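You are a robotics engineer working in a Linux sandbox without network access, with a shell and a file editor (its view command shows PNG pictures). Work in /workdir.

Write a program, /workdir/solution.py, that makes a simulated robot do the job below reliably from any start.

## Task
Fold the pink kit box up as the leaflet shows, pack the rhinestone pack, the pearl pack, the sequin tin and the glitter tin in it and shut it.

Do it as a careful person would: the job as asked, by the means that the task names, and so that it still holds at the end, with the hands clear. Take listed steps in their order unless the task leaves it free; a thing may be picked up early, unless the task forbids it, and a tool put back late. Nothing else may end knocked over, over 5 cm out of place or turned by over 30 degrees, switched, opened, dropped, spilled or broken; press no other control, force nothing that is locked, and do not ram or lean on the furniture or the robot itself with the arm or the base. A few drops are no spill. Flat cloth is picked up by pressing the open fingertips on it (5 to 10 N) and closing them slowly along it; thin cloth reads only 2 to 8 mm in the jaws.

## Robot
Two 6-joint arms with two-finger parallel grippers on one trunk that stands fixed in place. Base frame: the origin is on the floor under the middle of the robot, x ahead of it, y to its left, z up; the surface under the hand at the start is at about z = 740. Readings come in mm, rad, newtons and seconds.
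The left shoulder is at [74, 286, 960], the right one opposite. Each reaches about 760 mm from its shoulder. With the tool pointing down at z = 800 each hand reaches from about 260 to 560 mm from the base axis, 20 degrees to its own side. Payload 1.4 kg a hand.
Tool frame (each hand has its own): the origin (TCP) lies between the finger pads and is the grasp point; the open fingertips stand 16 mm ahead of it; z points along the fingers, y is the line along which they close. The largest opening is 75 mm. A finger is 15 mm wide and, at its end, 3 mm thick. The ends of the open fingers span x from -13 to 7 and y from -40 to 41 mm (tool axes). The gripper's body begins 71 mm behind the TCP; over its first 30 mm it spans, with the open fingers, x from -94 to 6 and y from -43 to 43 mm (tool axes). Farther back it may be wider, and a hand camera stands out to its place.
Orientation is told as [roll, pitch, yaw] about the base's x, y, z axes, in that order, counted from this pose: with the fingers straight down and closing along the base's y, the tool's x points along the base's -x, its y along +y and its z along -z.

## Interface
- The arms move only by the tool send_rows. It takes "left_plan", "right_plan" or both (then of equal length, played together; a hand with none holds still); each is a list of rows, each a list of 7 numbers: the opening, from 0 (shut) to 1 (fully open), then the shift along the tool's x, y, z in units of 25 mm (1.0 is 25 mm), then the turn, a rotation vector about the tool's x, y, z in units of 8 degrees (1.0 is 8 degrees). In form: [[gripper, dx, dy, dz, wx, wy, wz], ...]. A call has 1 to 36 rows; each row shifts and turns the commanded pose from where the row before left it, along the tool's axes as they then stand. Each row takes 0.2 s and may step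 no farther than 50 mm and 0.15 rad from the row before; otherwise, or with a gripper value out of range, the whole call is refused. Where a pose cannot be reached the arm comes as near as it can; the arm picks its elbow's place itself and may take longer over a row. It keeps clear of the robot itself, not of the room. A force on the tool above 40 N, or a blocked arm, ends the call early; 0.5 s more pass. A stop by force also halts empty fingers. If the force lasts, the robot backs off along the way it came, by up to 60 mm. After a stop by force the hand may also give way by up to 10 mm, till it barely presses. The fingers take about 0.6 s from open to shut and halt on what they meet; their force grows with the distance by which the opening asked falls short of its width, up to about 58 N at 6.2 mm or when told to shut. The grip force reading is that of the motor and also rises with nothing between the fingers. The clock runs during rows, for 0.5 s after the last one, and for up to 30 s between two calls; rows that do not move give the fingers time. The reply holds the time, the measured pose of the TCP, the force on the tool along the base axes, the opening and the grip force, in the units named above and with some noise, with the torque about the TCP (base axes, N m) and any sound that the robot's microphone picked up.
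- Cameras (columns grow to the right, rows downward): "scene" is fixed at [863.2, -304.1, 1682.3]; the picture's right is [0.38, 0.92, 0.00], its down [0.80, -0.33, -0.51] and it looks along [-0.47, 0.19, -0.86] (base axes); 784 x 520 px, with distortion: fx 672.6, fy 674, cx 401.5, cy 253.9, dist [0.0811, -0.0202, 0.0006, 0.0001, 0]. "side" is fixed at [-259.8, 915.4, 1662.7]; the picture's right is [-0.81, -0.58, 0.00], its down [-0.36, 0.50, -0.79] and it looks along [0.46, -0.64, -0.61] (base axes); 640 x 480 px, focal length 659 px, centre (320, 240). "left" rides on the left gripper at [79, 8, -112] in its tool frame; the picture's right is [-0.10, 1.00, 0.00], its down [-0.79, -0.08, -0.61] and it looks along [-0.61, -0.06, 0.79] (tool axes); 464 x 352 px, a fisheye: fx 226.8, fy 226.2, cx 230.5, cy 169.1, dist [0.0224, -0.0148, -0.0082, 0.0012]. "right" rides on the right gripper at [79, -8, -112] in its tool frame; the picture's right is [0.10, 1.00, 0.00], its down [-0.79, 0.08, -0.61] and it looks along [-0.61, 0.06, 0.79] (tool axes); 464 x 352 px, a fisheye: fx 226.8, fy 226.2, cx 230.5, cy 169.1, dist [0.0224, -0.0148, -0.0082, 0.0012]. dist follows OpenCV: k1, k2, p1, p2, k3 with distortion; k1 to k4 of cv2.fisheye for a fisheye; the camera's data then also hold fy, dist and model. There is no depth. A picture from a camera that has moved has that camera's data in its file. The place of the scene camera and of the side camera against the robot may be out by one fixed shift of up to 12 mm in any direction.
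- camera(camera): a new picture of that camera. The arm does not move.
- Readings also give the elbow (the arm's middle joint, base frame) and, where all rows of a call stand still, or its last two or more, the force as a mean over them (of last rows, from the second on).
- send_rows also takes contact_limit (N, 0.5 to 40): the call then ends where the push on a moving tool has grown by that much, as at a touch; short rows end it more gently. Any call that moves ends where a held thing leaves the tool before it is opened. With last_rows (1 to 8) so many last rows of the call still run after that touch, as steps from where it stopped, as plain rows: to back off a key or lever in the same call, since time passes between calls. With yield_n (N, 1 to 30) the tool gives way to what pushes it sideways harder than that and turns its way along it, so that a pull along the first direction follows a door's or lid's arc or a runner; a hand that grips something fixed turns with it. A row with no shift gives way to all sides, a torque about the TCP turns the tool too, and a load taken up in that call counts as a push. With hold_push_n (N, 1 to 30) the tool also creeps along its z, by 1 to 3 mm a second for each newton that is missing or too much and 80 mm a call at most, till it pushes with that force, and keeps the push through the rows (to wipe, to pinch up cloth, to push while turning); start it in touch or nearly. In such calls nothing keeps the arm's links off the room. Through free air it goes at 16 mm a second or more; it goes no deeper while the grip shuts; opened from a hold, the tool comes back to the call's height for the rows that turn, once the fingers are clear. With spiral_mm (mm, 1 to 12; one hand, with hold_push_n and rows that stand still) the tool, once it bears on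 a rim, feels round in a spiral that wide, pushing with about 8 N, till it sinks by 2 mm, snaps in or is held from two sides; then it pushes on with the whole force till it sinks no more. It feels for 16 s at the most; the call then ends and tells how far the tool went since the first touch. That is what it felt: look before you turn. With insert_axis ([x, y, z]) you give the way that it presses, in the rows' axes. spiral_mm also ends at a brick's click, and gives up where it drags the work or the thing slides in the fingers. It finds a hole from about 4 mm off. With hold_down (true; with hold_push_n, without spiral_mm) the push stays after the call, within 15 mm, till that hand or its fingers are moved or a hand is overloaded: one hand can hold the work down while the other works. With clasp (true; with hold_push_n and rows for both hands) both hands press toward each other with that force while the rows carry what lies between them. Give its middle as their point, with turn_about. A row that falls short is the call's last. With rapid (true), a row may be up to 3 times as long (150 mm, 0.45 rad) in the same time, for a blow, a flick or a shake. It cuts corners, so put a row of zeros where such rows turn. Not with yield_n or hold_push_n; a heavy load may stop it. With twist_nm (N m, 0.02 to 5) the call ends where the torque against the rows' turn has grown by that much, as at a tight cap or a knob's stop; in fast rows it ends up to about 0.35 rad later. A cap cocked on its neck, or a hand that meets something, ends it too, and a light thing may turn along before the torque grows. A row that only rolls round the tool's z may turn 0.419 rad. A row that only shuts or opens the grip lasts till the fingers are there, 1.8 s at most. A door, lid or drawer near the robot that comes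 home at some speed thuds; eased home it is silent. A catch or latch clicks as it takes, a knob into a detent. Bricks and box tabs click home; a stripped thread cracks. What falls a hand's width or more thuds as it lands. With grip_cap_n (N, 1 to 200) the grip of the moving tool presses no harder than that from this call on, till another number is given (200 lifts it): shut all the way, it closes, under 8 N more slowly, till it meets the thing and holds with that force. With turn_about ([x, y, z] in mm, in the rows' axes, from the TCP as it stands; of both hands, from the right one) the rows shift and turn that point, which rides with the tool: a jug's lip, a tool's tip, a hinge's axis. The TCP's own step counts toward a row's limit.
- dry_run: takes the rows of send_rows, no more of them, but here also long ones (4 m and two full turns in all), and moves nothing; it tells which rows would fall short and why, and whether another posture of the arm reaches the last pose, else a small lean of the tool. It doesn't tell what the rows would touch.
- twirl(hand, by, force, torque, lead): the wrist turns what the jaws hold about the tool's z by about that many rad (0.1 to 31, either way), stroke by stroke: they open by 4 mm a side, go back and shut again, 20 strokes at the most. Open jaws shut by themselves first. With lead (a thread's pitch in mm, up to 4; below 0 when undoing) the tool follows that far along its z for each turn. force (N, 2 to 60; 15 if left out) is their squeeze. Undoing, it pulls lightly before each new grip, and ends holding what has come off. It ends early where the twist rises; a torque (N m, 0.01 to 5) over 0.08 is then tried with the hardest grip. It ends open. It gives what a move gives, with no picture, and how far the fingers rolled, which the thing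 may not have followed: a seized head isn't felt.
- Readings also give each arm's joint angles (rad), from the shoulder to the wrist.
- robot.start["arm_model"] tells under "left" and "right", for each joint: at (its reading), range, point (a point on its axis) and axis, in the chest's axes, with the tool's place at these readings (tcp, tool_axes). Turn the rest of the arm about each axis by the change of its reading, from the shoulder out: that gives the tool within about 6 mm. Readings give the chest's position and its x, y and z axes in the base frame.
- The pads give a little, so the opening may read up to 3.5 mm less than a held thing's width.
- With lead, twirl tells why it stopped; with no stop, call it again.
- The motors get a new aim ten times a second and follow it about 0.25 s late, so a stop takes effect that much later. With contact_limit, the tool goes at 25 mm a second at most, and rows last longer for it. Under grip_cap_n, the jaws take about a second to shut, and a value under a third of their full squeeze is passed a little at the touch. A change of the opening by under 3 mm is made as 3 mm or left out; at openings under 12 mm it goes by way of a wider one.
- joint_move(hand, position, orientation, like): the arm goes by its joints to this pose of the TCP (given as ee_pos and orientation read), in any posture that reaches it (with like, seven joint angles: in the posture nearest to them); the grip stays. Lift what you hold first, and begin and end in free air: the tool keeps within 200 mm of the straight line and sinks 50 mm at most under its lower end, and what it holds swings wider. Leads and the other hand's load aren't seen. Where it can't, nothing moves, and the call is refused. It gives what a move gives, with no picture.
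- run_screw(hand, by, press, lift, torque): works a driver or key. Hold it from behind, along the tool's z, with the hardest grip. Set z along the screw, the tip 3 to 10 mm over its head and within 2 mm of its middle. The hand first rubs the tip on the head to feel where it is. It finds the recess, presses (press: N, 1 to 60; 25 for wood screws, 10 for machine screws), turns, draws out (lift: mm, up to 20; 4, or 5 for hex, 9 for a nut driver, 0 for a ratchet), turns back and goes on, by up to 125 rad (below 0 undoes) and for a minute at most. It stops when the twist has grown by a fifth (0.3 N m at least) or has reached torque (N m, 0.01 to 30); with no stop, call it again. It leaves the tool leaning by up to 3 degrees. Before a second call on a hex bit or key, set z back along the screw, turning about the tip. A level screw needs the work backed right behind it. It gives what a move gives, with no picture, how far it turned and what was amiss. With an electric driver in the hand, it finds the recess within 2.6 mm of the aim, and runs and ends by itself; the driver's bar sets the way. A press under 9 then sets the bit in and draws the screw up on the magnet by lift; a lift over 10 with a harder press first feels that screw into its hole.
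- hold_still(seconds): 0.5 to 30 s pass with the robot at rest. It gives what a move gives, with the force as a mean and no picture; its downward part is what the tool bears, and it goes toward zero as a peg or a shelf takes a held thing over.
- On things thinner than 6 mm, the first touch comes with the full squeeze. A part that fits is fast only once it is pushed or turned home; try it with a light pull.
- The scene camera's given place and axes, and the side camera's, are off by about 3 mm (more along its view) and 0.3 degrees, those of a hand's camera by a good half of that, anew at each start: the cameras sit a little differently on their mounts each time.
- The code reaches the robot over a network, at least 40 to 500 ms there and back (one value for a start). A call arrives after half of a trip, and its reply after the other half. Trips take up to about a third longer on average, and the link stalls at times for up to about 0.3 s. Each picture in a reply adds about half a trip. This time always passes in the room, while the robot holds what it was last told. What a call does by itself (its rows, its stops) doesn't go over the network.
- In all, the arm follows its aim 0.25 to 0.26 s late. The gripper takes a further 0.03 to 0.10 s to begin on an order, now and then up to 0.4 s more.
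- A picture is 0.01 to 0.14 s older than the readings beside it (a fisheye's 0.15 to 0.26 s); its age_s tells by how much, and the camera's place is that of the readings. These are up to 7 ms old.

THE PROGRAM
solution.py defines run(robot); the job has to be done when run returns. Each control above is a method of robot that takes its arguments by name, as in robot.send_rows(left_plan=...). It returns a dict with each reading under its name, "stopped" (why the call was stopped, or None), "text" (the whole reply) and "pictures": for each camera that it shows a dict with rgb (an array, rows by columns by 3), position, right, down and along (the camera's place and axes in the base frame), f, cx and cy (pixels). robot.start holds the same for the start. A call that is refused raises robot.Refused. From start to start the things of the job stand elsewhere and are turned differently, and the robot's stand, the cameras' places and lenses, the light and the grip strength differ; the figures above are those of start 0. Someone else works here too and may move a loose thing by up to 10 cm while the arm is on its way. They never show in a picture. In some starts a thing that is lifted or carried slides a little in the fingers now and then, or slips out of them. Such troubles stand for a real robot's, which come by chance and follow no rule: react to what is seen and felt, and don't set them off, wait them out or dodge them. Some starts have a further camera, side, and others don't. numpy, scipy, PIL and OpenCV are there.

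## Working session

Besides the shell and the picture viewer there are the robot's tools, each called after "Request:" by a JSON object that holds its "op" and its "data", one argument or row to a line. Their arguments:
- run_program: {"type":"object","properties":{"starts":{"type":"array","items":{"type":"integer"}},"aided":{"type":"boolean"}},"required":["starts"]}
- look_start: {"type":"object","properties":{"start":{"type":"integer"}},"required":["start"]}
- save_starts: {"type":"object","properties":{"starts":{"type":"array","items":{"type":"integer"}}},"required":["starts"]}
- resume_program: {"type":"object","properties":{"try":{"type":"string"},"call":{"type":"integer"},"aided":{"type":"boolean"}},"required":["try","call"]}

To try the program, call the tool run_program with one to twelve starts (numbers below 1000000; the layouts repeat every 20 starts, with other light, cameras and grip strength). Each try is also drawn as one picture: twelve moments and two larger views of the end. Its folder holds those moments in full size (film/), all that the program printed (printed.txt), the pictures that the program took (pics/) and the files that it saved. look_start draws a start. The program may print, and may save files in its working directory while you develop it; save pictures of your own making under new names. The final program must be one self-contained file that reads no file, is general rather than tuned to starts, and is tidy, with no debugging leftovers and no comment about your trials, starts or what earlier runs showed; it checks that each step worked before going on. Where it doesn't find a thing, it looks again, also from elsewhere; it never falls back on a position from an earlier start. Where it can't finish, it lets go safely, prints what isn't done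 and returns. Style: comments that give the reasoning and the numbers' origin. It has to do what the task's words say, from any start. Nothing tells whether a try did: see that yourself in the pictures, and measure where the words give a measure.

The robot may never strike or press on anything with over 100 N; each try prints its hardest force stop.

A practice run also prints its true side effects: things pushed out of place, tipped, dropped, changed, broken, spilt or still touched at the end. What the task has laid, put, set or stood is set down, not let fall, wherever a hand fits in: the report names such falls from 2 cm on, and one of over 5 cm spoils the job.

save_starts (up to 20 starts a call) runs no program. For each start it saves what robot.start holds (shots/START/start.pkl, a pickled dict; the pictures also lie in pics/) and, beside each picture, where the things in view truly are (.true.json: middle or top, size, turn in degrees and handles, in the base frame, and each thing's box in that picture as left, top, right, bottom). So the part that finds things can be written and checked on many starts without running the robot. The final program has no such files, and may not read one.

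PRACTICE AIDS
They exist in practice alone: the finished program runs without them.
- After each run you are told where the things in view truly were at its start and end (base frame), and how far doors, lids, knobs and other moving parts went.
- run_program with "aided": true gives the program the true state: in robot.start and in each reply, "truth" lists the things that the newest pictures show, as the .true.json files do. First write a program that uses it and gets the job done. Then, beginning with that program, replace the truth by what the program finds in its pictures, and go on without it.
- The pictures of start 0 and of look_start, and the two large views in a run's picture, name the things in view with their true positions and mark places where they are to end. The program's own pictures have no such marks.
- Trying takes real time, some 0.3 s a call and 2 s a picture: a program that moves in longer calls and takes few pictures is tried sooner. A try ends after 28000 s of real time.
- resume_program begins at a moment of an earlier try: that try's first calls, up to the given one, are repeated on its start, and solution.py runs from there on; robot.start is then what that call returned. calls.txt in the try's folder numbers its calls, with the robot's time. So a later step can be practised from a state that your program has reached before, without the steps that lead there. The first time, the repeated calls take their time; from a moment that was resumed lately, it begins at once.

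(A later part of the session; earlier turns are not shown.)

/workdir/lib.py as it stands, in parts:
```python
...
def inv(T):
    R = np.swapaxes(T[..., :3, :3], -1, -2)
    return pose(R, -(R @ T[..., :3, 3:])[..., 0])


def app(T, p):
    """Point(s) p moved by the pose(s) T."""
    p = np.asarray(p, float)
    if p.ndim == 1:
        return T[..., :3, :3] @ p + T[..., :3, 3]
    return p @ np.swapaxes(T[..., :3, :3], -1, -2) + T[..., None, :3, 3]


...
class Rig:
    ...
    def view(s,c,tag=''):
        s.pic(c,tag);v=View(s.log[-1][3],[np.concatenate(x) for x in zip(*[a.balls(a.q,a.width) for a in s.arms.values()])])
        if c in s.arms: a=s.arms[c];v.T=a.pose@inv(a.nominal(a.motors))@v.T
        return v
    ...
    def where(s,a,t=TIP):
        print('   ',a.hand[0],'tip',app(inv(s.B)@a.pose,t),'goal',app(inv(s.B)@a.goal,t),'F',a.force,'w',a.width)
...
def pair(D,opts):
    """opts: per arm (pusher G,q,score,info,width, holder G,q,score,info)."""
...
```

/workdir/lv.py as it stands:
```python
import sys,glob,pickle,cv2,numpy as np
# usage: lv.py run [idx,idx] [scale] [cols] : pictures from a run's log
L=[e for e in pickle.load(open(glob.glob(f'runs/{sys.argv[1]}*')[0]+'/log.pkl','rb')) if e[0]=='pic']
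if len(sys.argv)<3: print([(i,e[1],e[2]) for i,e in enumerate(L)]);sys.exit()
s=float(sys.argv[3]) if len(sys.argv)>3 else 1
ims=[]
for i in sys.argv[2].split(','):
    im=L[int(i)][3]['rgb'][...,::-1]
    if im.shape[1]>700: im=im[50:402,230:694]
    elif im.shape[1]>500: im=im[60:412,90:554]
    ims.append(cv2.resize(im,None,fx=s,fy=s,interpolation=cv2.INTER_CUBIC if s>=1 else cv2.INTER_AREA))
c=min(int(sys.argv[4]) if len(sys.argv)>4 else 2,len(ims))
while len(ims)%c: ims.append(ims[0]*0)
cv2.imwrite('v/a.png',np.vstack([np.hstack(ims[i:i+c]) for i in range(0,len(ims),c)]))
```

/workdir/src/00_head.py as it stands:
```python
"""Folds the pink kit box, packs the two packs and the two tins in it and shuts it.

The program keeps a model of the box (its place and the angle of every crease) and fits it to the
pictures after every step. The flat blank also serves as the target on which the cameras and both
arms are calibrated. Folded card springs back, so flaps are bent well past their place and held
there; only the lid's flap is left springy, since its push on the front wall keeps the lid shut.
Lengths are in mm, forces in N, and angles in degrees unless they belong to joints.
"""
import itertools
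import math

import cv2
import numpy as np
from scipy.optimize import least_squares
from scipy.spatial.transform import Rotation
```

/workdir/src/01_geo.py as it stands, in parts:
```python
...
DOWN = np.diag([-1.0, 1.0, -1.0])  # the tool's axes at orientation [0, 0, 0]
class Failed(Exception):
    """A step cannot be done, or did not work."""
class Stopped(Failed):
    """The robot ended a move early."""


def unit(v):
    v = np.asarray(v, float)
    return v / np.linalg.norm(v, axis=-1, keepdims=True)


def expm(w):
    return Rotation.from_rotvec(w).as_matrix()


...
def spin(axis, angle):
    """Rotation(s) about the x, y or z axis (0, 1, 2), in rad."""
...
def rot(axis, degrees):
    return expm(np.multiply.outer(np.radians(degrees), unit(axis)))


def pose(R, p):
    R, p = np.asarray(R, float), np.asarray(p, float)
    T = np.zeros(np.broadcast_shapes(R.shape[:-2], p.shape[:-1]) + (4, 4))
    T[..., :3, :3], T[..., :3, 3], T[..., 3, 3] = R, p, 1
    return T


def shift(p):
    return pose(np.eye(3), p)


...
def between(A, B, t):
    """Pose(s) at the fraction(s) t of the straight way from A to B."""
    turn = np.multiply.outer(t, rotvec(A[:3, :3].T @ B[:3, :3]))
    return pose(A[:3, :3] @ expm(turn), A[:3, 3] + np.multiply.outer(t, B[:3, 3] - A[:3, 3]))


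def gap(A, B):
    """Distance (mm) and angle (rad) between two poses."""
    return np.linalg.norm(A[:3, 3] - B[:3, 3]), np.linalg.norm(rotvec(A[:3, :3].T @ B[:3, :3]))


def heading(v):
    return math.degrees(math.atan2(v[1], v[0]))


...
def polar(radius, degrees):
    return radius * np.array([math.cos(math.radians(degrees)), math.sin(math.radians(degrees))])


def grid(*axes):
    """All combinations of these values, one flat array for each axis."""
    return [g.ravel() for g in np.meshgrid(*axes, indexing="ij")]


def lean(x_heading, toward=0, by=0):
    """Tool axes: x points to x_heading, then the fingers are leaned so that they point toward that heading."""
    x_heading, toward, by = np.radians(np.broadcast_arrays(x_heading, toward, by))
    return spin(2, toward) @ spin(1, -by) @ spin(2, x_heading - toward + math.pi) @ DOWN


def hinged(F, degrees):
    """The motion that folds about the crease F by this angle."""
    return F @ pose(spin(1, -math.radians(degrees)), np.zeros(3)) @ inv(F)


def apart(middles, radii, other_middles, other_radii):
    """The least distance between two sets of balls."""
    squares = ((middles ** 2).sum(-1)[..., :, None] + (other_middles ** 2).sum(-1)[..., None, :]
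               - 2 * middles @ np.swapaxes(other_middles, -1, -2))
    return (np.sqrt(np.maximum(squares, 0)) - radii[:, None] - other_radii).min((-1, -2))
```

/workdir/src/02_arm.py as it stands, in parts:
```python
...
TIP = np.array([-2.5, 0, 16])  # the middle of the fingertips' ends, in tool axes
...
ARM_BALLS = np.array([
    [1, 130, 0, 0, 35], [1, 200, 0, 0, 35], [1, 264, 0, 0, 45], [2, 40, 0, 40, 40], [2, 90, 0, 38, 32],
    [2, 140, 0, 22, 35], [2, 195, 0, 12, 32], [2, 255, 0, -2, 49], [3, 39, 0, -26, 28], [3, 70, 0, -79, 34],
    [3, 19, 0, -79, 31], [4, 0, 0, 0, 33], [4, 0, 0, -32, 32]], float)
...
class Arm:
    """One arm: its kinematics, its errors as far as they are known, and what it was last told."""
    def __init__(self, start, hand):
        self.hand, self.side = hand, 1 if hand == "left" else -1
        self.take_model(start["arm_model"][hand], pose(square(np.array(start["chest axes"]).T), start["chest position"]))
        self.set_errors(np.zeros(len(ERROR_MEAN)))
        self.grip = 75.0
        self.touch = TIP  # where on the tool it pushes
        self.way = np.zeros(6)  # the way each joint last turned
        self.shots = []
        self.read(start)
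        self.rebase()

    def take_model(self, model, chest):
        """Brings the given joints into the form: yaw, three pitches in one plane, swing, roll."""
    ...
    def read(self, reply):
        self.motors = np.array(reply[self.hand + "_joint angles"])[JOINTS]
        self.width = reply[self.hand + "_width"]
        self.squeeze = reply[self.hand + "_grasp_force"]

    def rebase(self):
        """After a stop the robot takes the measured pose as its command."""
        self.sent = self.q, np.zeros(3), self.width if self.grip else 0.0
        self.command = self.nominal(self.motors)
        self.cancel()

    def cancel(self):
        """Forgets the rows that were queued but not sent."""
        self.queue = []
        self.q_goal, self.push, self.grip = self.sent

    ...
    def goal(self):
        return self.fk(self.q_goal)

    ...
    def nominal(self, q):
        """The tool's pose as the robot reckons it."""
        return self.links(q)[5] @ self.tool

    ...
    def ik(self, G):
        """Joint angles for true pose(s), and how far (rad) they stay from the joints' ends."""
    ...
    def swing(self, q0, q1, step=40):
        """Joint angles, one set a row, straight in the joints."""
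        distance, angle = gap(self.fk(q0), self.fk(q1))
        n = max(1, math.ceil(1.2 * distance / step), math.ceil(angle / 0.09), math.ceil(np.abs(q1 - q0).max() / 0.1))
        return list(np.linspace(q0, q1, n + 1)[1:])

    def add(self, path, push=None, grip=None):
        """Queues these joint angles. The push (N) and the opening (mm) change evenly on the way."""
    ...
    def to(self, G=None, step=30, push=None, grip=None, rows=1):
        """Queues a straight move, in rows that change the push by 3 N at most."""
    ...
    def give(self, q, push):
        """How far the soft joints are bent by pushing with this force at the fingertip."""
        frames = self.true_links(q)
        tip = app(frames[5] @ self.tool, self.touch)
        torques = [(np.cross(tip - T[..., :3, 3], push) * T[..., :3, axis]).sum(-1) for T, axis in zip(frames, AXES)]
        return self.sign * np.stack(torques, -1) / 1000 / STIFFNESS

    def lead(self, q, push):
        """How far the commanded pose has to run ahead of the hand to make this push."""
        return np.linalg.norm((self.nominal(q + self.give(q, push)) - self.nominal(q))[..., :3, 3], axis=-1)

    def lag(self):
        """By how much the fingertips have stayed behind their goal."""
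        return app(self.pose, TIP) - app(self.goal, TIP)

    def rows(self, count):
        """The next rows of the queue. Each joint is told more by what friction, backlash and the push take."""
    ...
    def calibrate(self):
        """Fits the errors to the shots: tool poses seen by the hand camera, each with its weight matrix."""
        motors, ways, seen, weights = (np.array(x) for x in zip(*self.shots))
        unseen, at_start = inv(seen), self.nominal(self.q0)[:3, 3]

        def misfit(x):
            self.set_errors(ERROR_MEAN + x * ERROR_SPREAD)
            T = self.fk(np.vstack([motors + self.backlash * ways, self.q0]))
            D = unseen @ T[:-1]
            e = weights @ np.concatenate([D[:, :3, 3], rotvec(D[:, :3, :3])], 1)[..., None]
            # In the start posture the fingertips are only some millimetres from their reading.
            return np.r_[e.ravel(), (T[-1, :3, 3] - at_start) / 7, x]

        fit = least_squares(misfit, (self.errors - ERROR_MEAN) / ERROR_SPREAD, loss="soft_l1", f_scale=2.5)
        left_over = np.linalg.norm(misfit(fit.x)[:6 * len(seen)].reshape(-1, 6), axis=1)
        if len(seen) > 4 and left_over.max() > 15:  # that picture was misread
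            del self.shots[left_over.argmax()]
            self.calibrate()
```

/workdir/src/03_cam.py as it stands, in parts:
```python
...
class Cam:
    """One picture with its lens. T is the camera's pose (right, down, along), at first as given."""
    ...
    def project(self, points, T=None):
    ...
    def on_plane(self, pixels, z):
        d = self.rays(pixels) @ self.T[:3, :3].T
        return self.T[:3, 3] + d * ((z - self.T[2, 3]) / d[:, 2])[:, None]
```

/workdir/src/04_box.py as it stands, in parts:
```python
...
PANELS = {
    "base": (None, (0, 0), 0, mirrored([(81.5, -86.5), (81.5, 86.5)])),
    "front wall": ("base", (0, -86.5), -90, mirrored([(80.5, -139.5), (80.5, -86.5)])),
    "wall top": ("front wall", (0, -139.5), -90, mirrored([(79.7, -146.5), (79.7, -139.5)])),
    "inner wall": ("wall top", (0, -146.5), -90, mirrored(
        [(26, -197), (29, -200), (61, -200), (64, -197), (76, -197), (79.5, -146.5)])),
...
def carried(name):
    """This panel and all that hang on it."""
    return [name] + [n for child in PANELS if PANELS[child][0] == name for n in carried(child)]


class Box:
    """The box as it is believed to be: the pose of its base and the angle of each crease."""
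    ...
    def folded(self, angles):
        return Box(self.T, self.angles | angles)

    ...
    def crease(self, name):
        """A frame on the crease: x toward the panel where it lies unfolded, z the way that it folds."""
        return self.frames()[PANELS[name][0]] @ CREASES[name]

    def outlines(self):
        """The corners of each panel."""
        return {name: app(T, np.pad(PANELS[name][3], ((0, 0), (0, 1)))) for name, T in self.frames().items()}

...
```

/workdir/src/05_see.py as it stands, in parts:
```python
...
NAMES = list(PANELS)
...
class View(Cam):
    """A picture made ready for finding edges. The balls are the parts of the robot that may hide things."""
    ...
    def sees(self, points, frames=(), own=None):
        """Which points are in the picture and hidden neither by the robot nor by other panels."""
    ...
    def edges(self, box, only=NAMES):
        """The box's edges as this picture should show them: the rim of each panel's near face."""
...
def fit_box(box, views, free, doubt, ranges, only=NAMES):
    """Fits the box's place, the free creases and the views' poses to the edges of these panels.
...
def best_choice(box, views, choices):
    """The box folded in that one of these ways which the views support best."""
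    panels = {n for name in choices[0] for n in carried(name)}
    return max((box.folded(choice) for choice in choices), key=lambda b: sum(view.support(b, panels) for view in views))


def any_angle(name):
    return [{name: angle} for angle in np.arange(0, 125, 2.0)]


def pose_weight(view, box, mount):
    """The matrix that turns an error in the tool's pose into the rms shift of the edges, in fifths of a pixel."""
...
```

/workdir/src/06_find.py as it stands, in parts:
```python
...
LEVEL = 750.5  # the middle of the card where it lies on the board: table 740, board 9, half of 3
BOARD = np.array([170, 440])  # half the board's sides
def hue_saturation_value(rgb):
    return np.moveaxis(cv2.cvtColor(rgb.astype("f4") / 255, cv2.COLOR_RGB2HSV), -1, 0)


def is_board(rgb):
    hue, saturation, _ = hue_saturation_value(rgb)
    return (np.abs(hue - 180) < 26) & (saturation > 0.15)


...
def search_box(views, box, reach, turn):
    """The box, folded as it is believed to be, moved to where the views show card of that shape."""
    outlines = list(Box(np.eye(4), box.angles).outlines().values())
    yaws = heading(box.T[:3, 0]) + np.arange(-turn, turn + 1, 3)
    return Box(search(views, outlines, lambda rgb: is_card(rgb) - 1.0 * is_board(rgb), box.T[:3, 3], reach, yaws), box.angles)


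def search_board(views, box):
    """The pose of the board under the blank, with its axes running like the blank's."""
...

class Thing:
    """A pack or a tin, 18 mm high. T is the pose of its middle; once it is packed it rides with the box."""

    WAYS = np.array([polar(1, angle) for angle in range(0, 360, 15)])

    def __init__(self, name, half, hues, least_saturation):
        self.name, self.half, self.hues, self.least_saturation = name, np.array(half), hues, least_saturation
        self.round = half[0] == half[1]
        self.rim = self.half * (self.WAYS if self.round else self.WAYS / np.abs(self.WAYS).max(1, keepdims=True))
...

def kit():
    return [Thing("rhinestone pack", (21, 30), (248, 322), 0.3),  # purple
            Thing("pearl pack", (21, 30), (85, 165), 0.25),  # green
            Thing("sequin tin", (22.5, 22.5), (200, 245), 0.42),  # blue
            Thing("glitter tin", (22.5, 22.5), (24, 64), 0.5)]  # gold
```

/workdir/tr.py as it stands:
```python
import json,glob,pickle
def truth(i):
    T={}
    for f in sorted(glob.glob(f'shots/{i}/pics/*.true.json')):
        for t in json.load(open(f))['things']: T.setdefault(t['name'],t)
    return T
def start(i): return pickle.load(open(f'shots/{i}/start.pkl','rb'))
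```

```bash
cd /workdir; python3 - <<'EOF'
import re
s=open('src/06_find.py').read()
a=s.index('class Thing:');b=s.index('def kit():')
new='''def inside(board, points):
    """How far these points lie inside the board's edge."""
    return (BOARD - np.abs(app(inv(board), points)[..., :2])).min(-1)


class Thing:
    """A pack or a tin, 18 mm high. T is the pose of its middle where it was last seen."""

    WAYS = np.array([polar(1, angle) for angle in range(0, 360, 15)])

    def __init__(self, name, half, hues, least_saturation):
        self.name, self.half, self.hues, self.least_saturation = name, np.array(half), hues, least_saturation
        self.round = half[0] == half[1]
        rim = self.half * (self.WAYS if self.round else self.WAYS / np.abs(self.WAYS).max(1, keepdims=True))
        self.corners = np.array([[x, y, z] for x, y in rim for z in (-9, 9)])
        self.T = self.in_box = None  # in_box: its pose in the box's frame, once it is packed

    def place(self, box):
        return self.T if self.in_box is None else box.T @ self.in_box

    def room(self, box, middles, radii):
        """How far these balls stay from it."""
        p = np.abs(app(inv(self.place(box)), middles))
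        beside = (np.hypot(p[..., 0], p[..., 1]) - self.half[0] if self.round
                  else np.linalg.norm(np.maximum(p[..., :2] - self.half, 0), axis=-1))
        return (np.hypot(np.maximum(beside, 0), np.maximum(p[..., 2] - 9, 0)) - radii).min(-1)

    def patch(self, view, board):
        """The best patch of its colour and about its size, on or near the board: merit, outline and place."""
        hue, saturation, value = hue_saturation_value(view.smooth)
        teal = hue[is_board(view.smooth)]
        # Green and blue lie next to the board's teal, which shifts with the light.
        other = np.abs(hue - (np.median(teal) if len(teal) > 3000 else 180)) > 19
        mask = (hue > self.hues[0]) & (hue < self.hues[1]) & other & (saturation > self.least_saturation) & (value > 0.08)
        mask = cv2.morphologyEx(np.uint8(mask), cv2.MORPH_OPEN, np.ones((3, 3)))
        mask = cv2.morphologyEx(mask, cv2.MORPH_CLOSE, np.ones((5, 5)))  # across the print
        patches = []
        for contour in cv2.findContours(mask, cv2.RETR_EXTERNAL, cv2.CHAIN_APPROX_NONE)[0]:
            area, outline = cv2.contourArea(contour), contour[:, 0].astype(float)
            if area > 60:
                middle = view.on_plane(outline.mean(0), LEVEL + 7.5)[0]
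                u, v, _ = app(inv(board), middle)
                share = area / cv2.contourArea(cv2.convexHull(view.project(middle + self.corners).astype("f4")))
                # The table ends just short of the board on the robot's side, and the floor there is brown.
                if 0.3 < share < 1.5 and -185 < u < BOARD[0] + 120 and abs(v) < BOARD[1] + 200:
                    patches.append((area * min(share, 1 / share) * area / cv2.contourArea(cv2.convexHull(contour)), outline, middle))
        return max(patches, key=lambda patch: patch[0], default=None)

    def find(self, views, board, box):
        """Fits its pose to its outline in these views. Returns whether any of them shows it."""
        sights = [(view, *patch) for view in views if (patch := self.patch(view, board))]
        if not sights:
            return False
        middle = max(sights, key=lambda sight: sight[1])[3]
        sights = [(view, (outline @ self.WAYS.T).max(0)) for view, _, outline, at in sights if np.linalg.norm(at - middle) < 45]
        # It lies flat on the box's floor, the board or the table, or else it leans on the board's edge.
        in_box, depth = (np.abs(app(inv(box.T), middle)[:2]) < 80).all(), inside(board, middle)
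        middle[2] = LEVEL + (10.5 if in_box else 7.5 if depth > 10 else -1.5 if depth < -45 else 4)
        spread = np.array([4, 0.15, 0.15]) if -45 <= depth <= 10 else np.array([0.5, 0.01, 0.01])

        def placed(x):
            return pose(expm([x[4], x[5], 0]) @ spin(2, x[2]), middle + x[[0, 1, 3]])

        def misfit(x, shown):
            corners = app(placed(x), self.corners)
            reaches = [(view.project(corners) @ self.WAYS.T).max(0) - reach for view, reach in sights]
            return np.r_[np.concatenate(reaches) * shown / 2, x[3:] / spread]

        def solve(x, shown):
            return least_squares(misfit, x, args=(shown,), loss="soft_l1", f_scale=0.7, x_scale=np.r_[5, 5, 0.2, spread], max_nfev=25)

        yaws = [0] if self.round else np.radians([0, 45, 90, 135])
        x = min((solve([0, 0, yaw, 0, 0, 0], 1) for yaw in yaws), key=lambda fit: fit.cost).x
        corners, frames = app(placed(x), self.corners), list(box.frames().values())
        shown = [view.sees(corners, frames)[(view.project(corners) @ self.WAYS.T).argmax(0)] for view, _ in sights]
        self.T = placed(solve(x, 0.1 + 0.9 * np.concatenate(shown)).x)
        return True


'''
open('src/06_find.py','w').write(s[:a]+new+s[b:])
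EOF
python3 t2.py; cat flat.py | head -60; ls runs/009_start10; python3 lv.py 009 | cut -c1-600
```

```text
0 [-9.3  2.4] 0.1 sh 0.99 bd [ 2.3 -2.4]  1/0/3 1/-0/0 2/-0 1/-0 | [-8.1  5.6] 0.0 sh 1.00 bd [ 2.5 -2.5]  1/-0/1 1/-0/0 2/-0 1/-1
1 [  5.7 -10.1] 0.0 sh 0.99 bd [-0. -2.]  1/0/-1 1/-0/-0 1/-0 1/0 | [  3.7 -10. ] 0.2 sh 0.99 bd [-2.5 -2. ]  1/-0/2 1/-0/0 -- 0/-0
2 [8.3 4.2] -0.3 sh 0.99 bd [-0.  -0.5]  1/-0/-3 2/-0/1 3/0 1/-5 | [8.5 5.2] -0.4 sh 0.98 bd [-3.5 -0.5]  -- 3/-0/4 2/-0 --
3 [  2.1 -10.7] -0.3 sh 0.91 bd [-2.5 -0. ]  2/-0/-2 3/0/1 2/0 3/-2 | [  0.6 -14.5] -0.2 sh 0.83 bd [-8.5 10. ]  -- 3/-0/4 2/-0 5/-2
4 [4.7 3.3] -0.1 sh 0.76 bd [-0. -0.]  2/-0/0 2/0/-0 3/-2 1/-0 | [3.9 5.7] -0.3 sh 0.82 bd [2.5 0. ]  2/-0/1 2/-0/-1 3/-2 1/-2
5 [-5.2  7.4] 0.5 sh 0.99 bd [ 0.  -0.5]  2/0/-12 2/-0/-0 6/-4 4/-0 | [-4.2 10.7] 0.2 sh 0.99 bd [0.  0.5]  3/-3/-6 1/-0/-0 5/-4 4/-0
6 [-12.4  -0. ] 0.6 sh 0.99 bd [-2.5  1.5]  2/-0/1 1/-0/-1 2/-0 1/-0 | [-15.   -1.1] 0.4 sh 0.99 bd [-1.   1.5]  2/-0/-1 1/-0/-1 2/-0 1/-0
7 [ 6.3 -7.6] 0.1 sh 0.96 bd [2.5 0.5]  2/0/-1 2/-0/-1 1/0 12/-5 | [ 7.2 -4.4] -0.1 sh 0.98 bd [-0.   0.5]  2/-0/-1 2/-0/-1 1/-0 12/-5
8 [-8.1  8.3] -0.1 sh 0.97 bd [-4.4  0.5]  1/-0/5 3/-0/4 4/-2 2/-0 | [-10.2   8.6] -0.2 sh 0.99 bd [-1.8  0.5]  0/-0/3 3/-0/4 5/-2 2/-0
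9 [-8.7  5.4] -0.4 sh 0.98 bd [-1.   0.5]  2/-0/-8 4/0/1 1/-0 2/0 | [-9.1  7. ] -0.7 sh 0.98 bd [-0.   0.5]  2/-0/-8 2/-0/-3 2/-0 2/-0
10 [-8.1 -8.3] -0.0 sh 0.96 bd [-0.   0.5]  2/-0/6 1/-0/6 1/-0 1/0 | [ -7.6 -10.3] -0.2 sh 0.98 bd [2.5 0.5]  1/-0/8 1/-0/6 1/-0 3/-0
11 [ 2.4 -8. ] -0.5 sh 0.99 bd [-1.  -3.5]  3/0/-0 3/0/-0 3/0 1/-0 | [-0.3 -8.7] -0.7 sh 0.98 bd [-2.6  6. ]  2/-0/2 3/-0/0 3/-0 2/-0
12 [-5.8 -6.2] 0.3 sh 0.99 bd [ 0. -1.]  3/-3/-7 3/-0/-0 1/0 2/0 | [-1.1 -4.3] 0.2 sh 1.00 bd [ 0. -2.]  4/-4/-5 3/-0/-0 2/-0 3/-0
13 [-14.4  -1.1] -0.4 sh 0.98 bd [-0.   0.5]  5/2/88 3/-0/5 1/0 1/-0 | [-19.3   0.2] -0.5 sh 0.98 bd [-2.5  0.5]  22/0/-86 5/-0/4 1/-0 3/-0
14 [-7.  -6.2] -0.1 sh 0.99 bd [-1. -2.]  2/-4/1 2/-0/1 4/0 1/-0 | [-3.8 -7.9] 0.0 sh 0.99 bd [-3.5 -2. ]  2/-4/1 1/-0/1 2/-0 7/-4
15 [-8.4  7.6] -0.0 sh 0.99 bd [-2.5  1.5]  19/-1/72 -- 2/-0 7/-0 | [-7.3  6.4] 0.0 sh 0.99 bd [0.  1.5]  19/-1/72 -- 2/-0 7/-0
16 [ -3.4 -11.4] 0.3 sh 1.00 bd [ 2.8 -5.4]  2/0/-2 2/-0/0 2/-0 1/0 | [ -0.6 -13.7] 0.4 sh 0.99 bd [-4.8 -1.3]  16/-0/67 -- -- 1/-0
17 [ -8.4 -10.2] 0.2 sh 0.99 bd [-1.   0.5]  2/-0/-3 -- 0/-0 4/-0 | [ -9.3 -12.5] 0.4 sh 1.00 bd [-1. -3.]  7/-0/-78 -- 0/-0 --
18 [-6.4 -4.5] 0.6 sh 0.99 bd [1.7 1.1]  3/0/3 4/-0/1 5/-2 4/0 | [-8.1 -4.8] 0.6 sh 0.99 bd [-3.3 -0.3]  2/-0/1 -- 5/-0 3/-0
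19 [-6.6 -4.7] -0.1 sh 0.99 bd [-2.5 -1. ]  3/-3/1 4/-0/-85 1/0 2/-0 | [-8.6 -6.4] -0.0 sh 0.99 bd [-6. -1.]  -- 12/-0/84 1/-0 --
5.181638479232788
HALF=[(0,-197),(25,-197),None,(29,-200),(61,-200),None,(64,-197),(76,-197),(79.7,-143),None,(84.5,-142.7),(122.3,-142.7),(132.7,-122.7),(132.7,-84),None,(134.4,-82),(134.4,84),None,(132.7,86),(132.7,124.7),(122.3,144.3),(86,144.3),None,(87.7,150),(96.3,156.7),(110,175),(121,196.7),(121,281.3),(79,297.3),None,(72.3,305.3),(59.3,349.3),(0,349.3)]
def outline(step=5):
    P=[];N=[]
    for s in(1,-1):
        for a,b in zip(HALF[:-1],HALF[1:]):
            if a is None or b is None: continue
            a=np.array(a,float);b=np.array(b,float);l=np.linalg.norm(b-a)
            if l<8: continue
            t=(b-a)/l
            for d in np.arange(3,l-2,step):
                p=a+t*d;P.append([s*p[0],p[1],1.5]);N.append([s*t[1],-t[0],0])
    return np.array(P),np.array(N)
def flat_fit(c,B,T=None,ranges=(22,12,6,3,2)):
    P0,N=outline();P0=app(B,P0);N=N@B[:3,:3].T;T=c.T.copy() if T is None else T
    im=cv2.GaussianBlur(c.rgb.astype('f4'),(0,0),0.7)
    for rng in ranges:
        P=P0-np.outer(((T[:3,3]-P0)*N).sum(1)>0,[0,0,2.0])
        p=c.project(P,T);t=c.project(P+np.cross([0,0,1],N),T)-p;n=np.column_stack([t[:,1],-t[:,0]]);n/=np.linalg.norm(n,axis=1)[:,None]+1e-9
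        n*=np.sign(((c.project(P+N,T)-p)*n).sum(1))[:,None]
        s=np.arange(-rng-3,rng+3.1,.5);Xs=p[:,None]+s[None,:,None]*n[:,None]
        pr=np.stack([map_coordinates(im[...,k],[Xs[...,1],Xs[...,0]],order=1) for k in range(3)],-1)
        g=pr[:,4:-8,0]-pr[:,8:-4,0];ins=pr[:,:-12];out=pr[:,12:]
        ok=(out[...,1]>out[...,0]+12)&(ins[...,0]>ins[...,1]-3)&(ins[...,0]>130)
        i=np.clip(np.argmax(g*ok,1),1,g.shape[1]-2);a=np.arange(len(i));good=(g*ok)[a,i]>25
        y0,y1,y2=g[a,i-1],g[a,i],g[a,i+1];d=s[6:-6][i]+np.clip(0.5*(y0-y2)/np.minimum(y0-2*y1+y2,-1e-3),-1,1)*.5
        q=(p+n*d[:,None])[good];nn=n[good];PP=P[good]
        if good.sum()<30: return None
        f=lambda x:np.r_[((c.project(PP,T@pose(expm(x[3:]/200),x[:3]))-q)*nn).sum(1),x*.03]
        r=least_squares(f,np.zeros(6),loss='cauchy',f_scale=max(.5,rng/6));T=T@pose(expm(r.x[3:]/200),r.x[:3])
    return dict(T=T,n=good.sum(),res=np.median(np.abs(r.fun)),P=PP,px=q,nn=nn,cam=c)

def weight(f,m):
    T=f['T']@inv(m);g=lambda x:((f['cam'].project(f['P'],T@twist(x)@m)-f['px'])*f['nn']).sum(1)
    e=g(np.zeros(6));ok=np.abs(e)<1;Jm=np.column_stack([(g(d)-e)/d.max() for d in np.eye(6)*[.1,.1,.1,.001,.001,.001]])[ok]
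    return T,np.linalg.cholesky(Jm.T@Jm/len(Jm)+1e-9*np.eye(6)).T/.2
calls.txt
ck_cal.pkl
ck_down.pkl
film
film.png
log.pkl
pics
printed.txt
solution.py
[(0, 'right', 'cal'), (1, 'right', 'cal'), (2, 'right', 'cal'), (3, 'right', 'cal'), (4, 'right', 'cal'), (5, 'right', 'cal'), (6, 'right', 'cal'), (7, 'right', 'cal'), (8, 'right', 'cal'), (9, 'right', 'cal'), (10, 'left', 'cal'), (11, 'left', 'cal'), (12, 'left', 'cal'), (13, 'left', 'cal'), (14, 'left', 'cal'), (15, 'left', 'cal'), (16, 'left', 'cal'), (17, 'left', 'cal'), (18, 'left', 'cal'), (19, 'left', 'cal'), (20, 'left', ''), (21, 'left', 'pushed'), (22, 'left', 'lift'), (23, 'left', 'lift'), (24, 'left', 'lift'), (25, 'left', 'lift'), (26, 'left', 'lift'), (27, 'left', 'free'), (28, 
```

```bash
cd /workdir; python3 - <<'EOF'
s=open('src/00_head.py').read()
s=s.replace("import itertools\n","import collections\nimport contextlib\nimport itertools\n")
open('src/00_head.py','w').write(s)
s=open('src/01_geo.py').read()
s=s.replace('''    """The robot ended a move early."""

''','''    """The robot ended a move early."""


class Slipped(Stopped):
    """The robot ended a move because what was between the fingers has left them."""

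''')
s=s.replace('''def apart(middles''','''def rolled(T, v, degrees):
    """The motion that tips a box about the line across it at this v, on the underside of its card."""
    line = T @ shift([0, v, -1.5])
    return line @ pose(rot(X, degrees), np.zeros(3)) @ inv(line)


def short(value, wanted):
    return np.maximum(wanted - value, 0)


def apart(middles''')
open('src/01_geo.py','w').write(s)
s=open('src/02_arm.py').read()
s=s.replace('''        self.read(start)
        self.rebase()
''','''        self.read(start)
        self.rebase()
        self.mount = inv(self.command) @ Cam(start["pictures"][hand]).T
''')
s=s.replace('''            self.calibrate()



''','''            self.calibrate()


''').rstrip('\n')+'\n\n\n'
open('src/02_arm.py','w').write(s)
EOF
cat > src/07_rig.py <<'EOF'
# ---------------------------------------------------------------- moving and looking

# One way to do a step: the arm, its poses and joint angles in turn, its opening, the numbers that were
# chosen, and the way in which the other hand holds the box meanwhile. A lower score is better.
Way = collections.namedtuple("Way", "score arm poses q width choice holder", defaults=[None])
AIM = unit([-0.3, 0, 0.95])  # in tool axes, the middle of what a hand's camera sees beyond the fingers


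def best(ways, what):
    if not ways:
        raise Failed(f"no arm can {what}")
    return min(ways, key=lambda way: way.score)


def trunk_room(middles, radii):
    """How far the wrist and the hand stay from the bar that carries the arms."""
    return (np.hypot(np.maximum(middles[..., 0] - 162, 0), np.maximum(middles[..., 2] - 860, 0)) - radii)[..., 7:].min(-1)


class Rig:
    """Moves the arms and takes the pictures. It keeps what is known of the box, the board and the things."""

    def __init__(self, robot):
        self.robot = robot
        self.arms = self.left, self.right = Arm(robot.start, "left"), Arm(robot.start, "right")
        self.eyes = {name: None for name in ("scene", "side") if name in robot.start["pictures"]}  # their true poses
        self.box = self.board = None
        self.things = kit()

    def other(self, arm):
        return self.right if arm is self.left else self.left

    def call(self, control, **arguments):
        reply = getattr(self.robot, control)(**arguments)
        for arm in self.arms:
            arm.read(reply)
        return reply

    def play(self, **options):
        """Sends the queued rows of both arms."""
        while arms := [arm for arm in self.arms if arm.queue]:
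            count = min(36, max(len(arm.queue) for arm in arms))
            try:
                reply = self.call("send_rows", **{arm.hand + "_plan": arm.rows(count) for arm in arms}, **options)
                trouble = reply["stopped"] or next((reply[key] for key in reply if "out of reach" in key), None)
            except self.robot.Refused as refusal:
                trouble = str(refusal)
            if trouble:
                self.resync()
                raise (Slipped if "left the tool" in trouble else Stopped)(trouble)

    def resync(self):
        """Rows are relative, and after a stop their starting point is unknown. A move by joints sets it anew."""
        for arm in self.arms:
            arm.rebase()
        for arm in self.arms:
            with contextlib.suppress(self.robot.Refused):
                self.call("joint_move", hand=arm.hand, position=arm.command[:3, 3].tolist(), like=np.insert(arm.motors, 2, 0).tolist(),
                          orientation=Rotation.from_matrix(arm.command[:3, :3] @ DOWN).as_euler("xyz").tolist())

    def wait(self, seconds):
        self.call("hold_still", seconds=seconds)

    def room(self, arm, middles, radii):
        """How far these balls stay from the robot's trunk and shoulder, the leaflet and the table."""
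        x, y, z = np.moveaxis(middles, -1, 0)
        u, _, height = np.moveaxis(app(inv(self.board), middles), -1, 0)
        shoulder = (np.hypot(x - 70, y - arm.side * 295) - radii - 55)[..., 8:]
        leaflet = (BOARD[0] + 15 - u) * 0.9 + (height + 10) * 0.42 - radii  # it stands beyond the board and leans away
        table = (z - LEVEL - 1.5 - radii)[..., radii > 9]
        return np.min([trunk_room(middles, radii), shoulder.min(-1), leaflet.min(-1), table.min(-1)], 0)

    def card_room(self, box, middles, radii, but=()):
        """How far these balls stay from the box and from the things."""
        things = [thing for thing in self.things if thing.T is not None and thing.name not in but]
        return np.min([box.room(middles, radii, but)] + [thing.room(box, middles, radii) for thing in things], 0)

    def mutual(self, arm, q, width, other_q, other_width):
        """How far the arms stay from each other, in truth and as the robot reckons, which guards only the wrists."""
        other, n = self.other(arm), len(ARM_BALLS) + 4
        (a, r), (b, s) = arm.balls(q, width, nominal=True), other.balls(other_q, other_width, nominal=True)
        return np.minimum(apart(*arm.balls(q, width), *other.balls(other_q, other_width)),
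                          apart(a[..., :n, :], r[:n], b[..., :n, :], s[:n]))

    def ways(self, arm, G, cost, width, boxes, choices, but=(), push=0, near=slice(None)):
        """Those of the candidates G, each a series of poses, that are in reach and clear: the best first.

        The poses picked by near are checked against the boxes, but for the panels that are to be touched."""
        q, spare = arm.ik(G)
        k = np.flatnonzero(spare.min(1) > 0.08)
        if not len(k):
            return []
        q, spare = q[k], spare[k].min(1)
        middles, radii = arm.balls(q, width)
        # The robot checks the command against its trunk, and to push, the command lies beyond the hand.
        commanded = trunk_room(*arm.balls(q + arm.give(q, -push * Z), width, nominal=True)) - 5
        room = np.minimum(self.room(arm, middles, radii), commanded).min(1)
        card = np.min([self.card_room(box, middles[:, near], radii, but) for box in boxes], (0, 2))
        score = (cost[k] + 60 * short(spare, 0.3) + 0.5 * short(room, 20) + 10 * short(room, 6)
                 + 2 * short(card, 8) + 20 * short(card, 1))
        return [Way(score[i], arm, G[k[i]], q[i], width, [c[k[i]] for c in choices])
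                for i in np.argsort(score) if room[i] > 0 and card[i] > -1]

    def pairs(self, workers, holders):
        """The best of the workers' ways, each with the best holder's way that keeps clear of it."""
        pairs, holders = [], holders[:400]
        q, scores = np.array([holder.q[-1] for holder in holders]), np.array([holder.score for holder in holders])
        for way in workers[:14] if holders else []:
            if any(pair.score < way.score + scores[0] for pair in pairs):
                break
            clear = np.min([self.mutual(holders[0].arm, q, holders[0].width, at, way.width) for at in way.q[::-2]], 0)
            total = way.score + scores + 0.4 * short(clear, 30) + 10 * short(clear, 10)
            if clear[total.argmin()] > 0:
                pairs.append(way._replace(score=total.min(), holder=holders[total.argmin()]))
        return pairs

    def travel(self, arm, G, grip=None, floor=830):
        """Up, over and down to G by the lowest way that is clear. The fingertips end 12 mm below the hand's balls."""
        other, width, start = self.other(arm), max(arm.grip, grip or 0), arm.goal

        def lowest(q):
            middles, radii = arm.balls(q, 75)
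            return (middles[:, 2] - radii).min()

        def clearance(path):
            q = np.array(path)
            balls = arm.balls(q, width)
            return np.min([self.room(arm, *balls), self.card_room(self.box, *balls) - 12,
                           self.mutual(arm, q, width, other.q, other.width)], 0)

        def above(T, height, pull):
            """Far out, the arm gets higher only by drawing in."""
            return shift(short(lowest(arm.ik(T)[0]), height) * (Z + pull * unit((arm.foot - T[:3, 3]) * [1, 1, 0]))) @ T

        found = []
        for rise, aside, pull in sorted(itertools.product((0, 35, 80, 140, 210), (0, 0.15, 0.32, 0.5), (0, 0.7)),
                                        key=lambda c: c[0] + 350 * c[1] + 30 * c[2]):
            with contextlib.suppress(Failed):
                high = above(G, floor + rise, pull)
                up, down = arm.line(start, above(start, floor + rise, pull), 25), arm.line(high, G, 20)
                middle = (up[-1] + arm.ik(high)[0]) / 2
                middle[0] += arm.sign[0] * arm.side * aside
                while lowest(middle) < floor + rise and middle[1] > arm.limits[1, 0] + 0.1:
                    middle[1] -= 0.04
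                over = arm.swing(up[-1], middle) + arm.swing(middle, arm.ik(high)[0])
                # Where the way begins or ends close to something, it only must not get closer.
                first, between_them, last = clearance([arm.q_goal] + up), clearance(over), clearance(down)
                clear = min(first.min() + short(first[0], 15), between_them.min(), last.min() + short(last[-1], 15))
                found.append((clear - 0.01 * rise, up, over, down))
                if clear > 12:
                    break
        clear, up, over, down = max(found, key=lambda way: way[0], default=(-1, [], [], []))
        if clear < 0:
            raise Failed(f"no clear way for the {arm.hand} arm to {G[:3, 3].round()}")
        arm.add(up, 0 * Z).add(over, grip=grip).add(down).touch = TIP
        self.play()

    def park(self, *arms):
        """High up on its own side, where it neither hides the box nor is in the other arm's way."""
        for arm in arms:
            G = pose(lean(180 + arm.side * 10, arm.side * 10, 10), [300, arm.side * 400 + 30, 930])
            if gap(arm.goal, G)[0] > 25:
                self.travel(arm, G)

    def grip(self, way):
        """Comes in along the fingers and shuts them on a wall."""
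        self.travel(way.arm, way.poses[0], way.width)
        way.arm.to(way.poses[1], 12).to(grip=0, rows=4)
        self.play()

    def release(self, arm, opening, back=55):
        """Ends the push first, since the hand would drop as the fingers open, and draws back along them."""
        arm.to(push=0 * Z).to(grip=opening, rows=3).to(arm.goal @ shift(-back * Z), 15)
        self.play()

    def let_go(self):
        """Takes both hands off whatever they may touch."""
        for arm in self.arms:
            arm.cancel()
        for arm in self.arms:
            for back in (60, 30, 10):
                with contextlib.suppress(Failed):
                    if arm.push.any() or self.box and self.card_room(self.box, *arm.balls(arm.q, arm.width)) < 30:
                        self.release(arm, min(75, arm.width + 18), back)
                    break
                arm.cancel()

    @contextlib.contextmanager
    def recovering(self):
        try:
            yield
        except Failed as trouble:
            print("letting go:", trouble)
            self.let_go()

    def prepare(self, camera, picture):
        view = View(picture, [np.concatenate(parts) for parts in zip(*(arm.balls(arm.q, arm.width) for arm in self.arms))])
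        if camera not in self.eyes:
            arm = self.left if camera == "left" else self.right
            view.T = view.given = arm.pose @ inv(arm.nominal(arm.motors)) @ view.T
            view.doubt = (1.5, 0.004)
        elif self.eyes[camera] is not None:
            view.T = view.given = self.eyes[camera]
            view.doubt = (0.4, 0.0006)
        return view

    def view(self, camera):
        if camera not in self.eyes:
            self.wait(0.5)  # a hand's picture is older than the readings
        return self.prepare(camera, self.call("camera", camera=camera)["pictures"][camera])

    def fixed_views(self):
        return [self.view(camera) for camera in self.eyes]

    def peer(self, point, offset):
        """A picture of this point by whichever hand's camera gets nearest to that offset from it."""
        ways = []
        for arm in self.arms:
            azimuth = heading(point - arm.foot)
            turn, toward, by, back = grid(np.arange(-120, 121, 20), [-60, 0, 60], [0, 15, 30], [0, 50, 100])
            R, eye = lean(azimuth + 180 + turn, azimuth + toward, by), point + offset - np.outer(back, np.r_[polar(1, azimuth), 0])
            off_aim = np.degrees(np.arccos(np.clip((R @ AIM * unit(point - eye)).sum(1), -1, 1)))
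            G = pose(R, eye - R @ arm.mount[:3, 3])
            cost = 0.5 * off_aim + 0.15 * back + 0.02 * abs(turn) + 0.02 * np.linalg.norm(G[:, :3, 3] - arm.goal[:3, 3], axis=1)
            ways += self.ways(arm, np.stack([G @ shift(30 * Z), G], 1), cost, 75, [self.box], [])[:1]
        way = best(ways, "look there")
        self.park(self.other(way.arm))
        self.travel(way.arm, way.poses[-1], 75)
        return self.view(way.arm.hand)

    def look(self, views=(), *doubts, only=NAMES):
        """Finds the box anew. Each doubt is a list of ways in which some of its creases may now stand."""
        views = list(views) + self.fixed_views()
        named = {name for choices in doubts for name in choices[0]}
        sure = [name for name in only if not any(name in carried(n) for n in named)]
        box, share = fit_box(self.box, views, [], 10, (14, 8, 4, 2), sure)
        if share < 0.55:  # it may have been moved
            for view in views:
                view.T = view.given
            elsewhere, more = fit_box(search_box(views, self.box, 130, 30), views, [], 10, (14, 8, 4, 2), sure)
            box, share = fit_box(elsewhere if more > share + 0.1 else box, views, [], 4, (4, 2), sure)
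        if share < 0.3:
            raise Failed("the box is not seen")
        for choices in doubts:
            box = best_choice(box, views, choices)
        fitted, _ = fit_box(box, views, [name for name in only if name in named or box.angles[name] > 3], 4, (5, 3, 2), only)
        self.box = Box(fitted.T, box.angles | {name: max(0.0, fitted.angles[name]) for name in named})
        return views


def tries(count, complaint):
    yield from range(count)
    raise Failed(complaint)


EOF
cat > src/08_start.py <<'EOF'
# ---------------------------------------------------------------- getting ready

def find_blank(rig):
    """Finds the blank and the board. The fixed cameras' poses are fitted to the blank, which thus sets the frame."""
    views = [rig.prepare(camera, rig.robot.start["pictures"][camera]) for camera in rig.eyes]
    rig.box = search_box(views, Box(shift([400, 100, LEVEL])), 300, 90)
    rig.board = search_board(views, rig.box)
    for tried in tries(3, "the blank is not seen"):
        for arm in rig.arms:  # out of the cameras' way, and elsewhere each time
            rig.travel(arm, pose(lean(180), [300 - 30 * tried, arm.side * (400 + 50 * tried) + 30, 930 + 30 * tried]))
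        views = rig.fixed_views()
        rig.box, share = fit_box(search_box(views, Box(shift([400, 100, LEVEL])), 300, 90), views, [], 30, (12, 6, 3, 2))
        if share > 0.55:
            rig.eyes = {camera: view.T for camera, view in zip(rig.eyes, views)}
            rig.board = search_board(views, rig.box)
            for thing in rig.things:
                thing.find(views, rig.board, rig.box)
            return


def shoot(rig, arm):
    """Adds what a picture of the flat blank tells about this arm's errors."""
    view = rig.view(arm.hand)
    expected, view.doubt = view.given, (20, 0.06)
    for search_first in (False, True):
        view.T = expected
        view.given = rig.box.T @ inv(search_box([view], rig.box, 70, 15).T) @ expected if search_first else expected
        _, share = fit_box(rig.box, [view], [], 0.01, (30, 20, 12, 6, 3, 2, 2))
        if share > 0.7 and len(view.edges(rig.box)["at"]) > 80:
            arm.shots.append((arm.motors, arm.way, view.T @ inv(arm.mount), pose_weight(view, rig.box, arm.mount)))
            return arm.calibrate()


def calibrate(rig, arm):
    """Shows the hand's camera the blank from postures like those of the work; high up while the errors are unknown."""
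    other, draw = rig.other(arm), np.random.default_rng(0).uniform
    rig.park(other)
    for _ in tries(20, f"the {arm.hand} hand's camera does not see the blank"):
        if len(arm.shots) >= 11:
            return
        with rig.recovering():
            # The fixed cameras tell whether the blank has stayed. If so, their noise is not taken over.
            before = rig.box
            for _ in tries(500, "no posture to look from"):
                p = app(rig.box.T, [draw(-130, 130), draw(-170, 250 if arm.side > 0 else 100), 150 if len(arm.shots) < 3 else draw(55, 110)])
                azimuth = heading(p - arm.foot)
                G = pose(lean(azimuth + 180 + draw(-80, 80), azimuth + draw(-70, 70), draw(0, 45)), p)
                q, spare = arm.ik(G)
                if spare > 0.2 and min(rig.room(arm, *arm.balls(q, 75)), rig.mutual(arm, q, 75, other.q, 75)) > 40:
                    break
            rig.travel(arm, G, floor=800)
            rig.look()
            distance, angle = gap(before.T, rig.box.T)
            if distance < 3 and angle < 0.015:
                rig.box = before
            shoot(rig, arm)


def find_thing(rig, thing):
    """Looks for it with the fixed cameras, then from above the box and from along the board."""
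    rig.park(*rig.arms)
    if thing.find(rig.look(), rig.board, rig.box):
        return
    for point in [app(rig.board, [0, v, 0]) for v in (-240, -420)] + [rig.box.T[:3, 3], app(rig.board, [0, 250, 0])]:
        with rig.recovering():
            if thing.find([rig.peer(point, 300 * Z)] + rig.fixed_views(), rig.board, rig.box):
                return
    raise Failed(f"the {thing.name} is not seen")


def get_ready(rig):
    find_blank(rig)
    for arm in (rig.right, rig.left):
        calibrate(rig, arm)
    for thing in rig.things:
        if thing.T is None:
            find_thing(rig, thing)


EOF
cat > src/09_drag.py <<'EOF'
# ---------------------------------------------------------------- holding and sliding the box

SIDES = ["left side", "right side"]
ROLLS = [0, -10, 10, -20, 20, -30, 30]


def jaws_at(F, y, flip, roll, tilt, width, x, z):
    """The jaws across a crease F, with the tip of the inner pad at (x, y, z).

    Tilt leans the fingers to point outward, roll leans them along the crease, flip turns the hand round."""
    y, flip, roll, tilt, width, x, z = np.broadcast_arrays(y, flip, roll, tilt, width, x, z)
    upright = lean(90 * flip)
    R = spin(1, -np.radians(tilt)) @ spin(0, np.radians(roll)) @ upright
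    corner = np.where(roll == 0, -2.5, np.where(roll * flip < 0, 5, -10))  # the lowest place on the fingertip's end
    tip = np.stack([corner, -np.sign(upright[..., 0, 1]) * width / 2, 16 + 0 * corner], -1)
    return F @ pose(R, np.stack([x, y, z], -1) - (R @ tip[..., None])[..., 0])


def side_grips(rig, arm, box, name, then, places, height=18):
    """Ways to take a side by its faces, and then to give the box each of these motions and the side each angle."""
    F = box.crease(name)
    v, flip, roll = grid(places, [1, -1], ROLLS)
    upright = jaws_at(F, v * np.sign(F[:3, 1] @ box.T[:3, 1]), flip, roll, 0, 0, 0, height)
    G = [motion @ hinged(F, angle - 90) @ upright for motion, angle in [(np.eye(4), box.angles[name])] + then]
    G = np.stack([G[0] @ shift(-50 * Z)] + G, 1)
    reach = arm.ik(G[:, -1] @ shift(-55 * Z))[1]  # to draw back at the end
    cost = 0.1 * abs(roll) + 0.1 * abs(v - places[0]) + 500 * short(reach, 0.08)
    return rig.ways(arm, G, cost, 28, [box], [name + 0 * "" for name in [[name] * len(v)][0:0]], but=[name, "base"], near=slice(2))


def plan_drag(rig, T):
    """The box is slid by a side that is up, with that side 2 mm off the board. The grip is above what is packed."""
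    box, ways = rig.box, []
    motions = [shift(2 * Z) @ between(box.T, T, t) @ inv(box.T) for t in (0, 0.5, 1)] + [T @ inv(box.T)]
    for arm, name in itertools.product(rig.arms, SIDES):
        if box.angles[name] > 55:
            ways += side_grips(rig, arm, box, name, [(motion, box.angles[name]) for motion in motions], [0, 25, -25], 24)[:1]
    return best(ways, "slide the box there")


def drag(rig, T):
    way = plan_drag(rig, T)
    rig.park(rig.other(way.arm))
    rig.grip(way)
    for G in way.poses[2:]:
        way.arm.to(G, 8)
    rig.play()
    rig.box = Box(T, rig.box.angles)
    rig.release(way.arm, way.width)
    rig.look([rig.view(way.arm.hand)])


def sites(rig, middle):
    """Places on the board to which the box can slide without meeting anything, the nearest to the middle first."""
    box = rig.box
    u, v, yaw = grid(np.arange(-75, 76, 15), np.arange(-300, 161, 15), [0, -10, 10])
    T = rig.board @ pose(spin(2, np.radians(yaw)), np.column_stack([u, v, 0 * u]))
    T = T[np.argsort(np.linalg.norm(T[:, :2, 3] - middle, axis=1) + 3 * abs(yaw))]
    shape = Box(np.eye(4), box.angles)
    corners = app(T, np.vstack(list(shape.outlines().values())))
    raised = np.where(corners[..., 2] > LEVEL + 20, corners[..., 0], np.inf)
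    T = T[(app(inv(rig.board), corners)[..., 0].max(1) < BOARD[0] + 22) & (raised.min(1) > 185)]  # the leaflet and the trunk
    loose = [app(thing.T, thing.corners[::2] * [1, 1, 0]) for thing in rig.things if thing.T is not None and thing.in_box is None]
    points = np.vstack(loose + [np.zeros(3)])
    for site in T:
        room = shape.room(app(inv(between(box.T, site, np.linspace(0, 1, 9))), points), np.full(len(points), 9))
        if room.min() > min(12, room[0] - 1):
            yield site


def score(plan, box):
    try:
        return plan(box).score
    except Failed:
        return np.inf


def choose_site(rig, plan, middle=(400, 80), good=14):
    """The score of the place at which the plan works best, and that place: None if the box had better stay."""
    found = [(score(plan, rig.box), None)]
    for site in itertools.islice(sites(rig, middle), 300) if max(rig.box.angles[name] for name in SIDES) > 55 else []:
        if found[-1][0] < good or len(found) > 12:
            break
        if (there := score(plan, Box(site, rig.box.angles))) < np.inf:
            with contextlib.suppress(Failed):
                found.append((there + 0.2 * plan_drag(rig, site).score, site))
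    return min(found, key=lambda place: place[0] + (0 if place[1] is None else 8))


def bring(rig, plan, middle=(400, 80), good=14):
    """The plan's way, after the box has been slid to a better place for it if need be."""
    if choose_site(rig, plan, middle, good)[1] is not None:
        rig.park(*rig.arms)
        views = rig.look()
        for thing in rig.things:  # someone may have moved them
            if thing.in_box is None:
                thing.find(views, rig.board, rig.box)
        if (site := choose_site(rig, plan, middle, good)[1]) is not None:
            drag(rig, site)
    return plan(rig.box)


EOF
sed -i 's/\[name + 0 \* "" for name in \[\[name\] \* len(v)\]\[0:0\]\]/[[name] * len(v)]/' src/09_drag.py
cat > src/10_flaps.py <<'EOF'
# ---------------------------------------------------------------- the sides, the lid's wings and its flap

# A crease springs back to about 0.6 of the angle at which it was held for some seconds.
# Each flap: its length, where along the crease it can be pinched, the angle it is to keep, the angle it is bent to.
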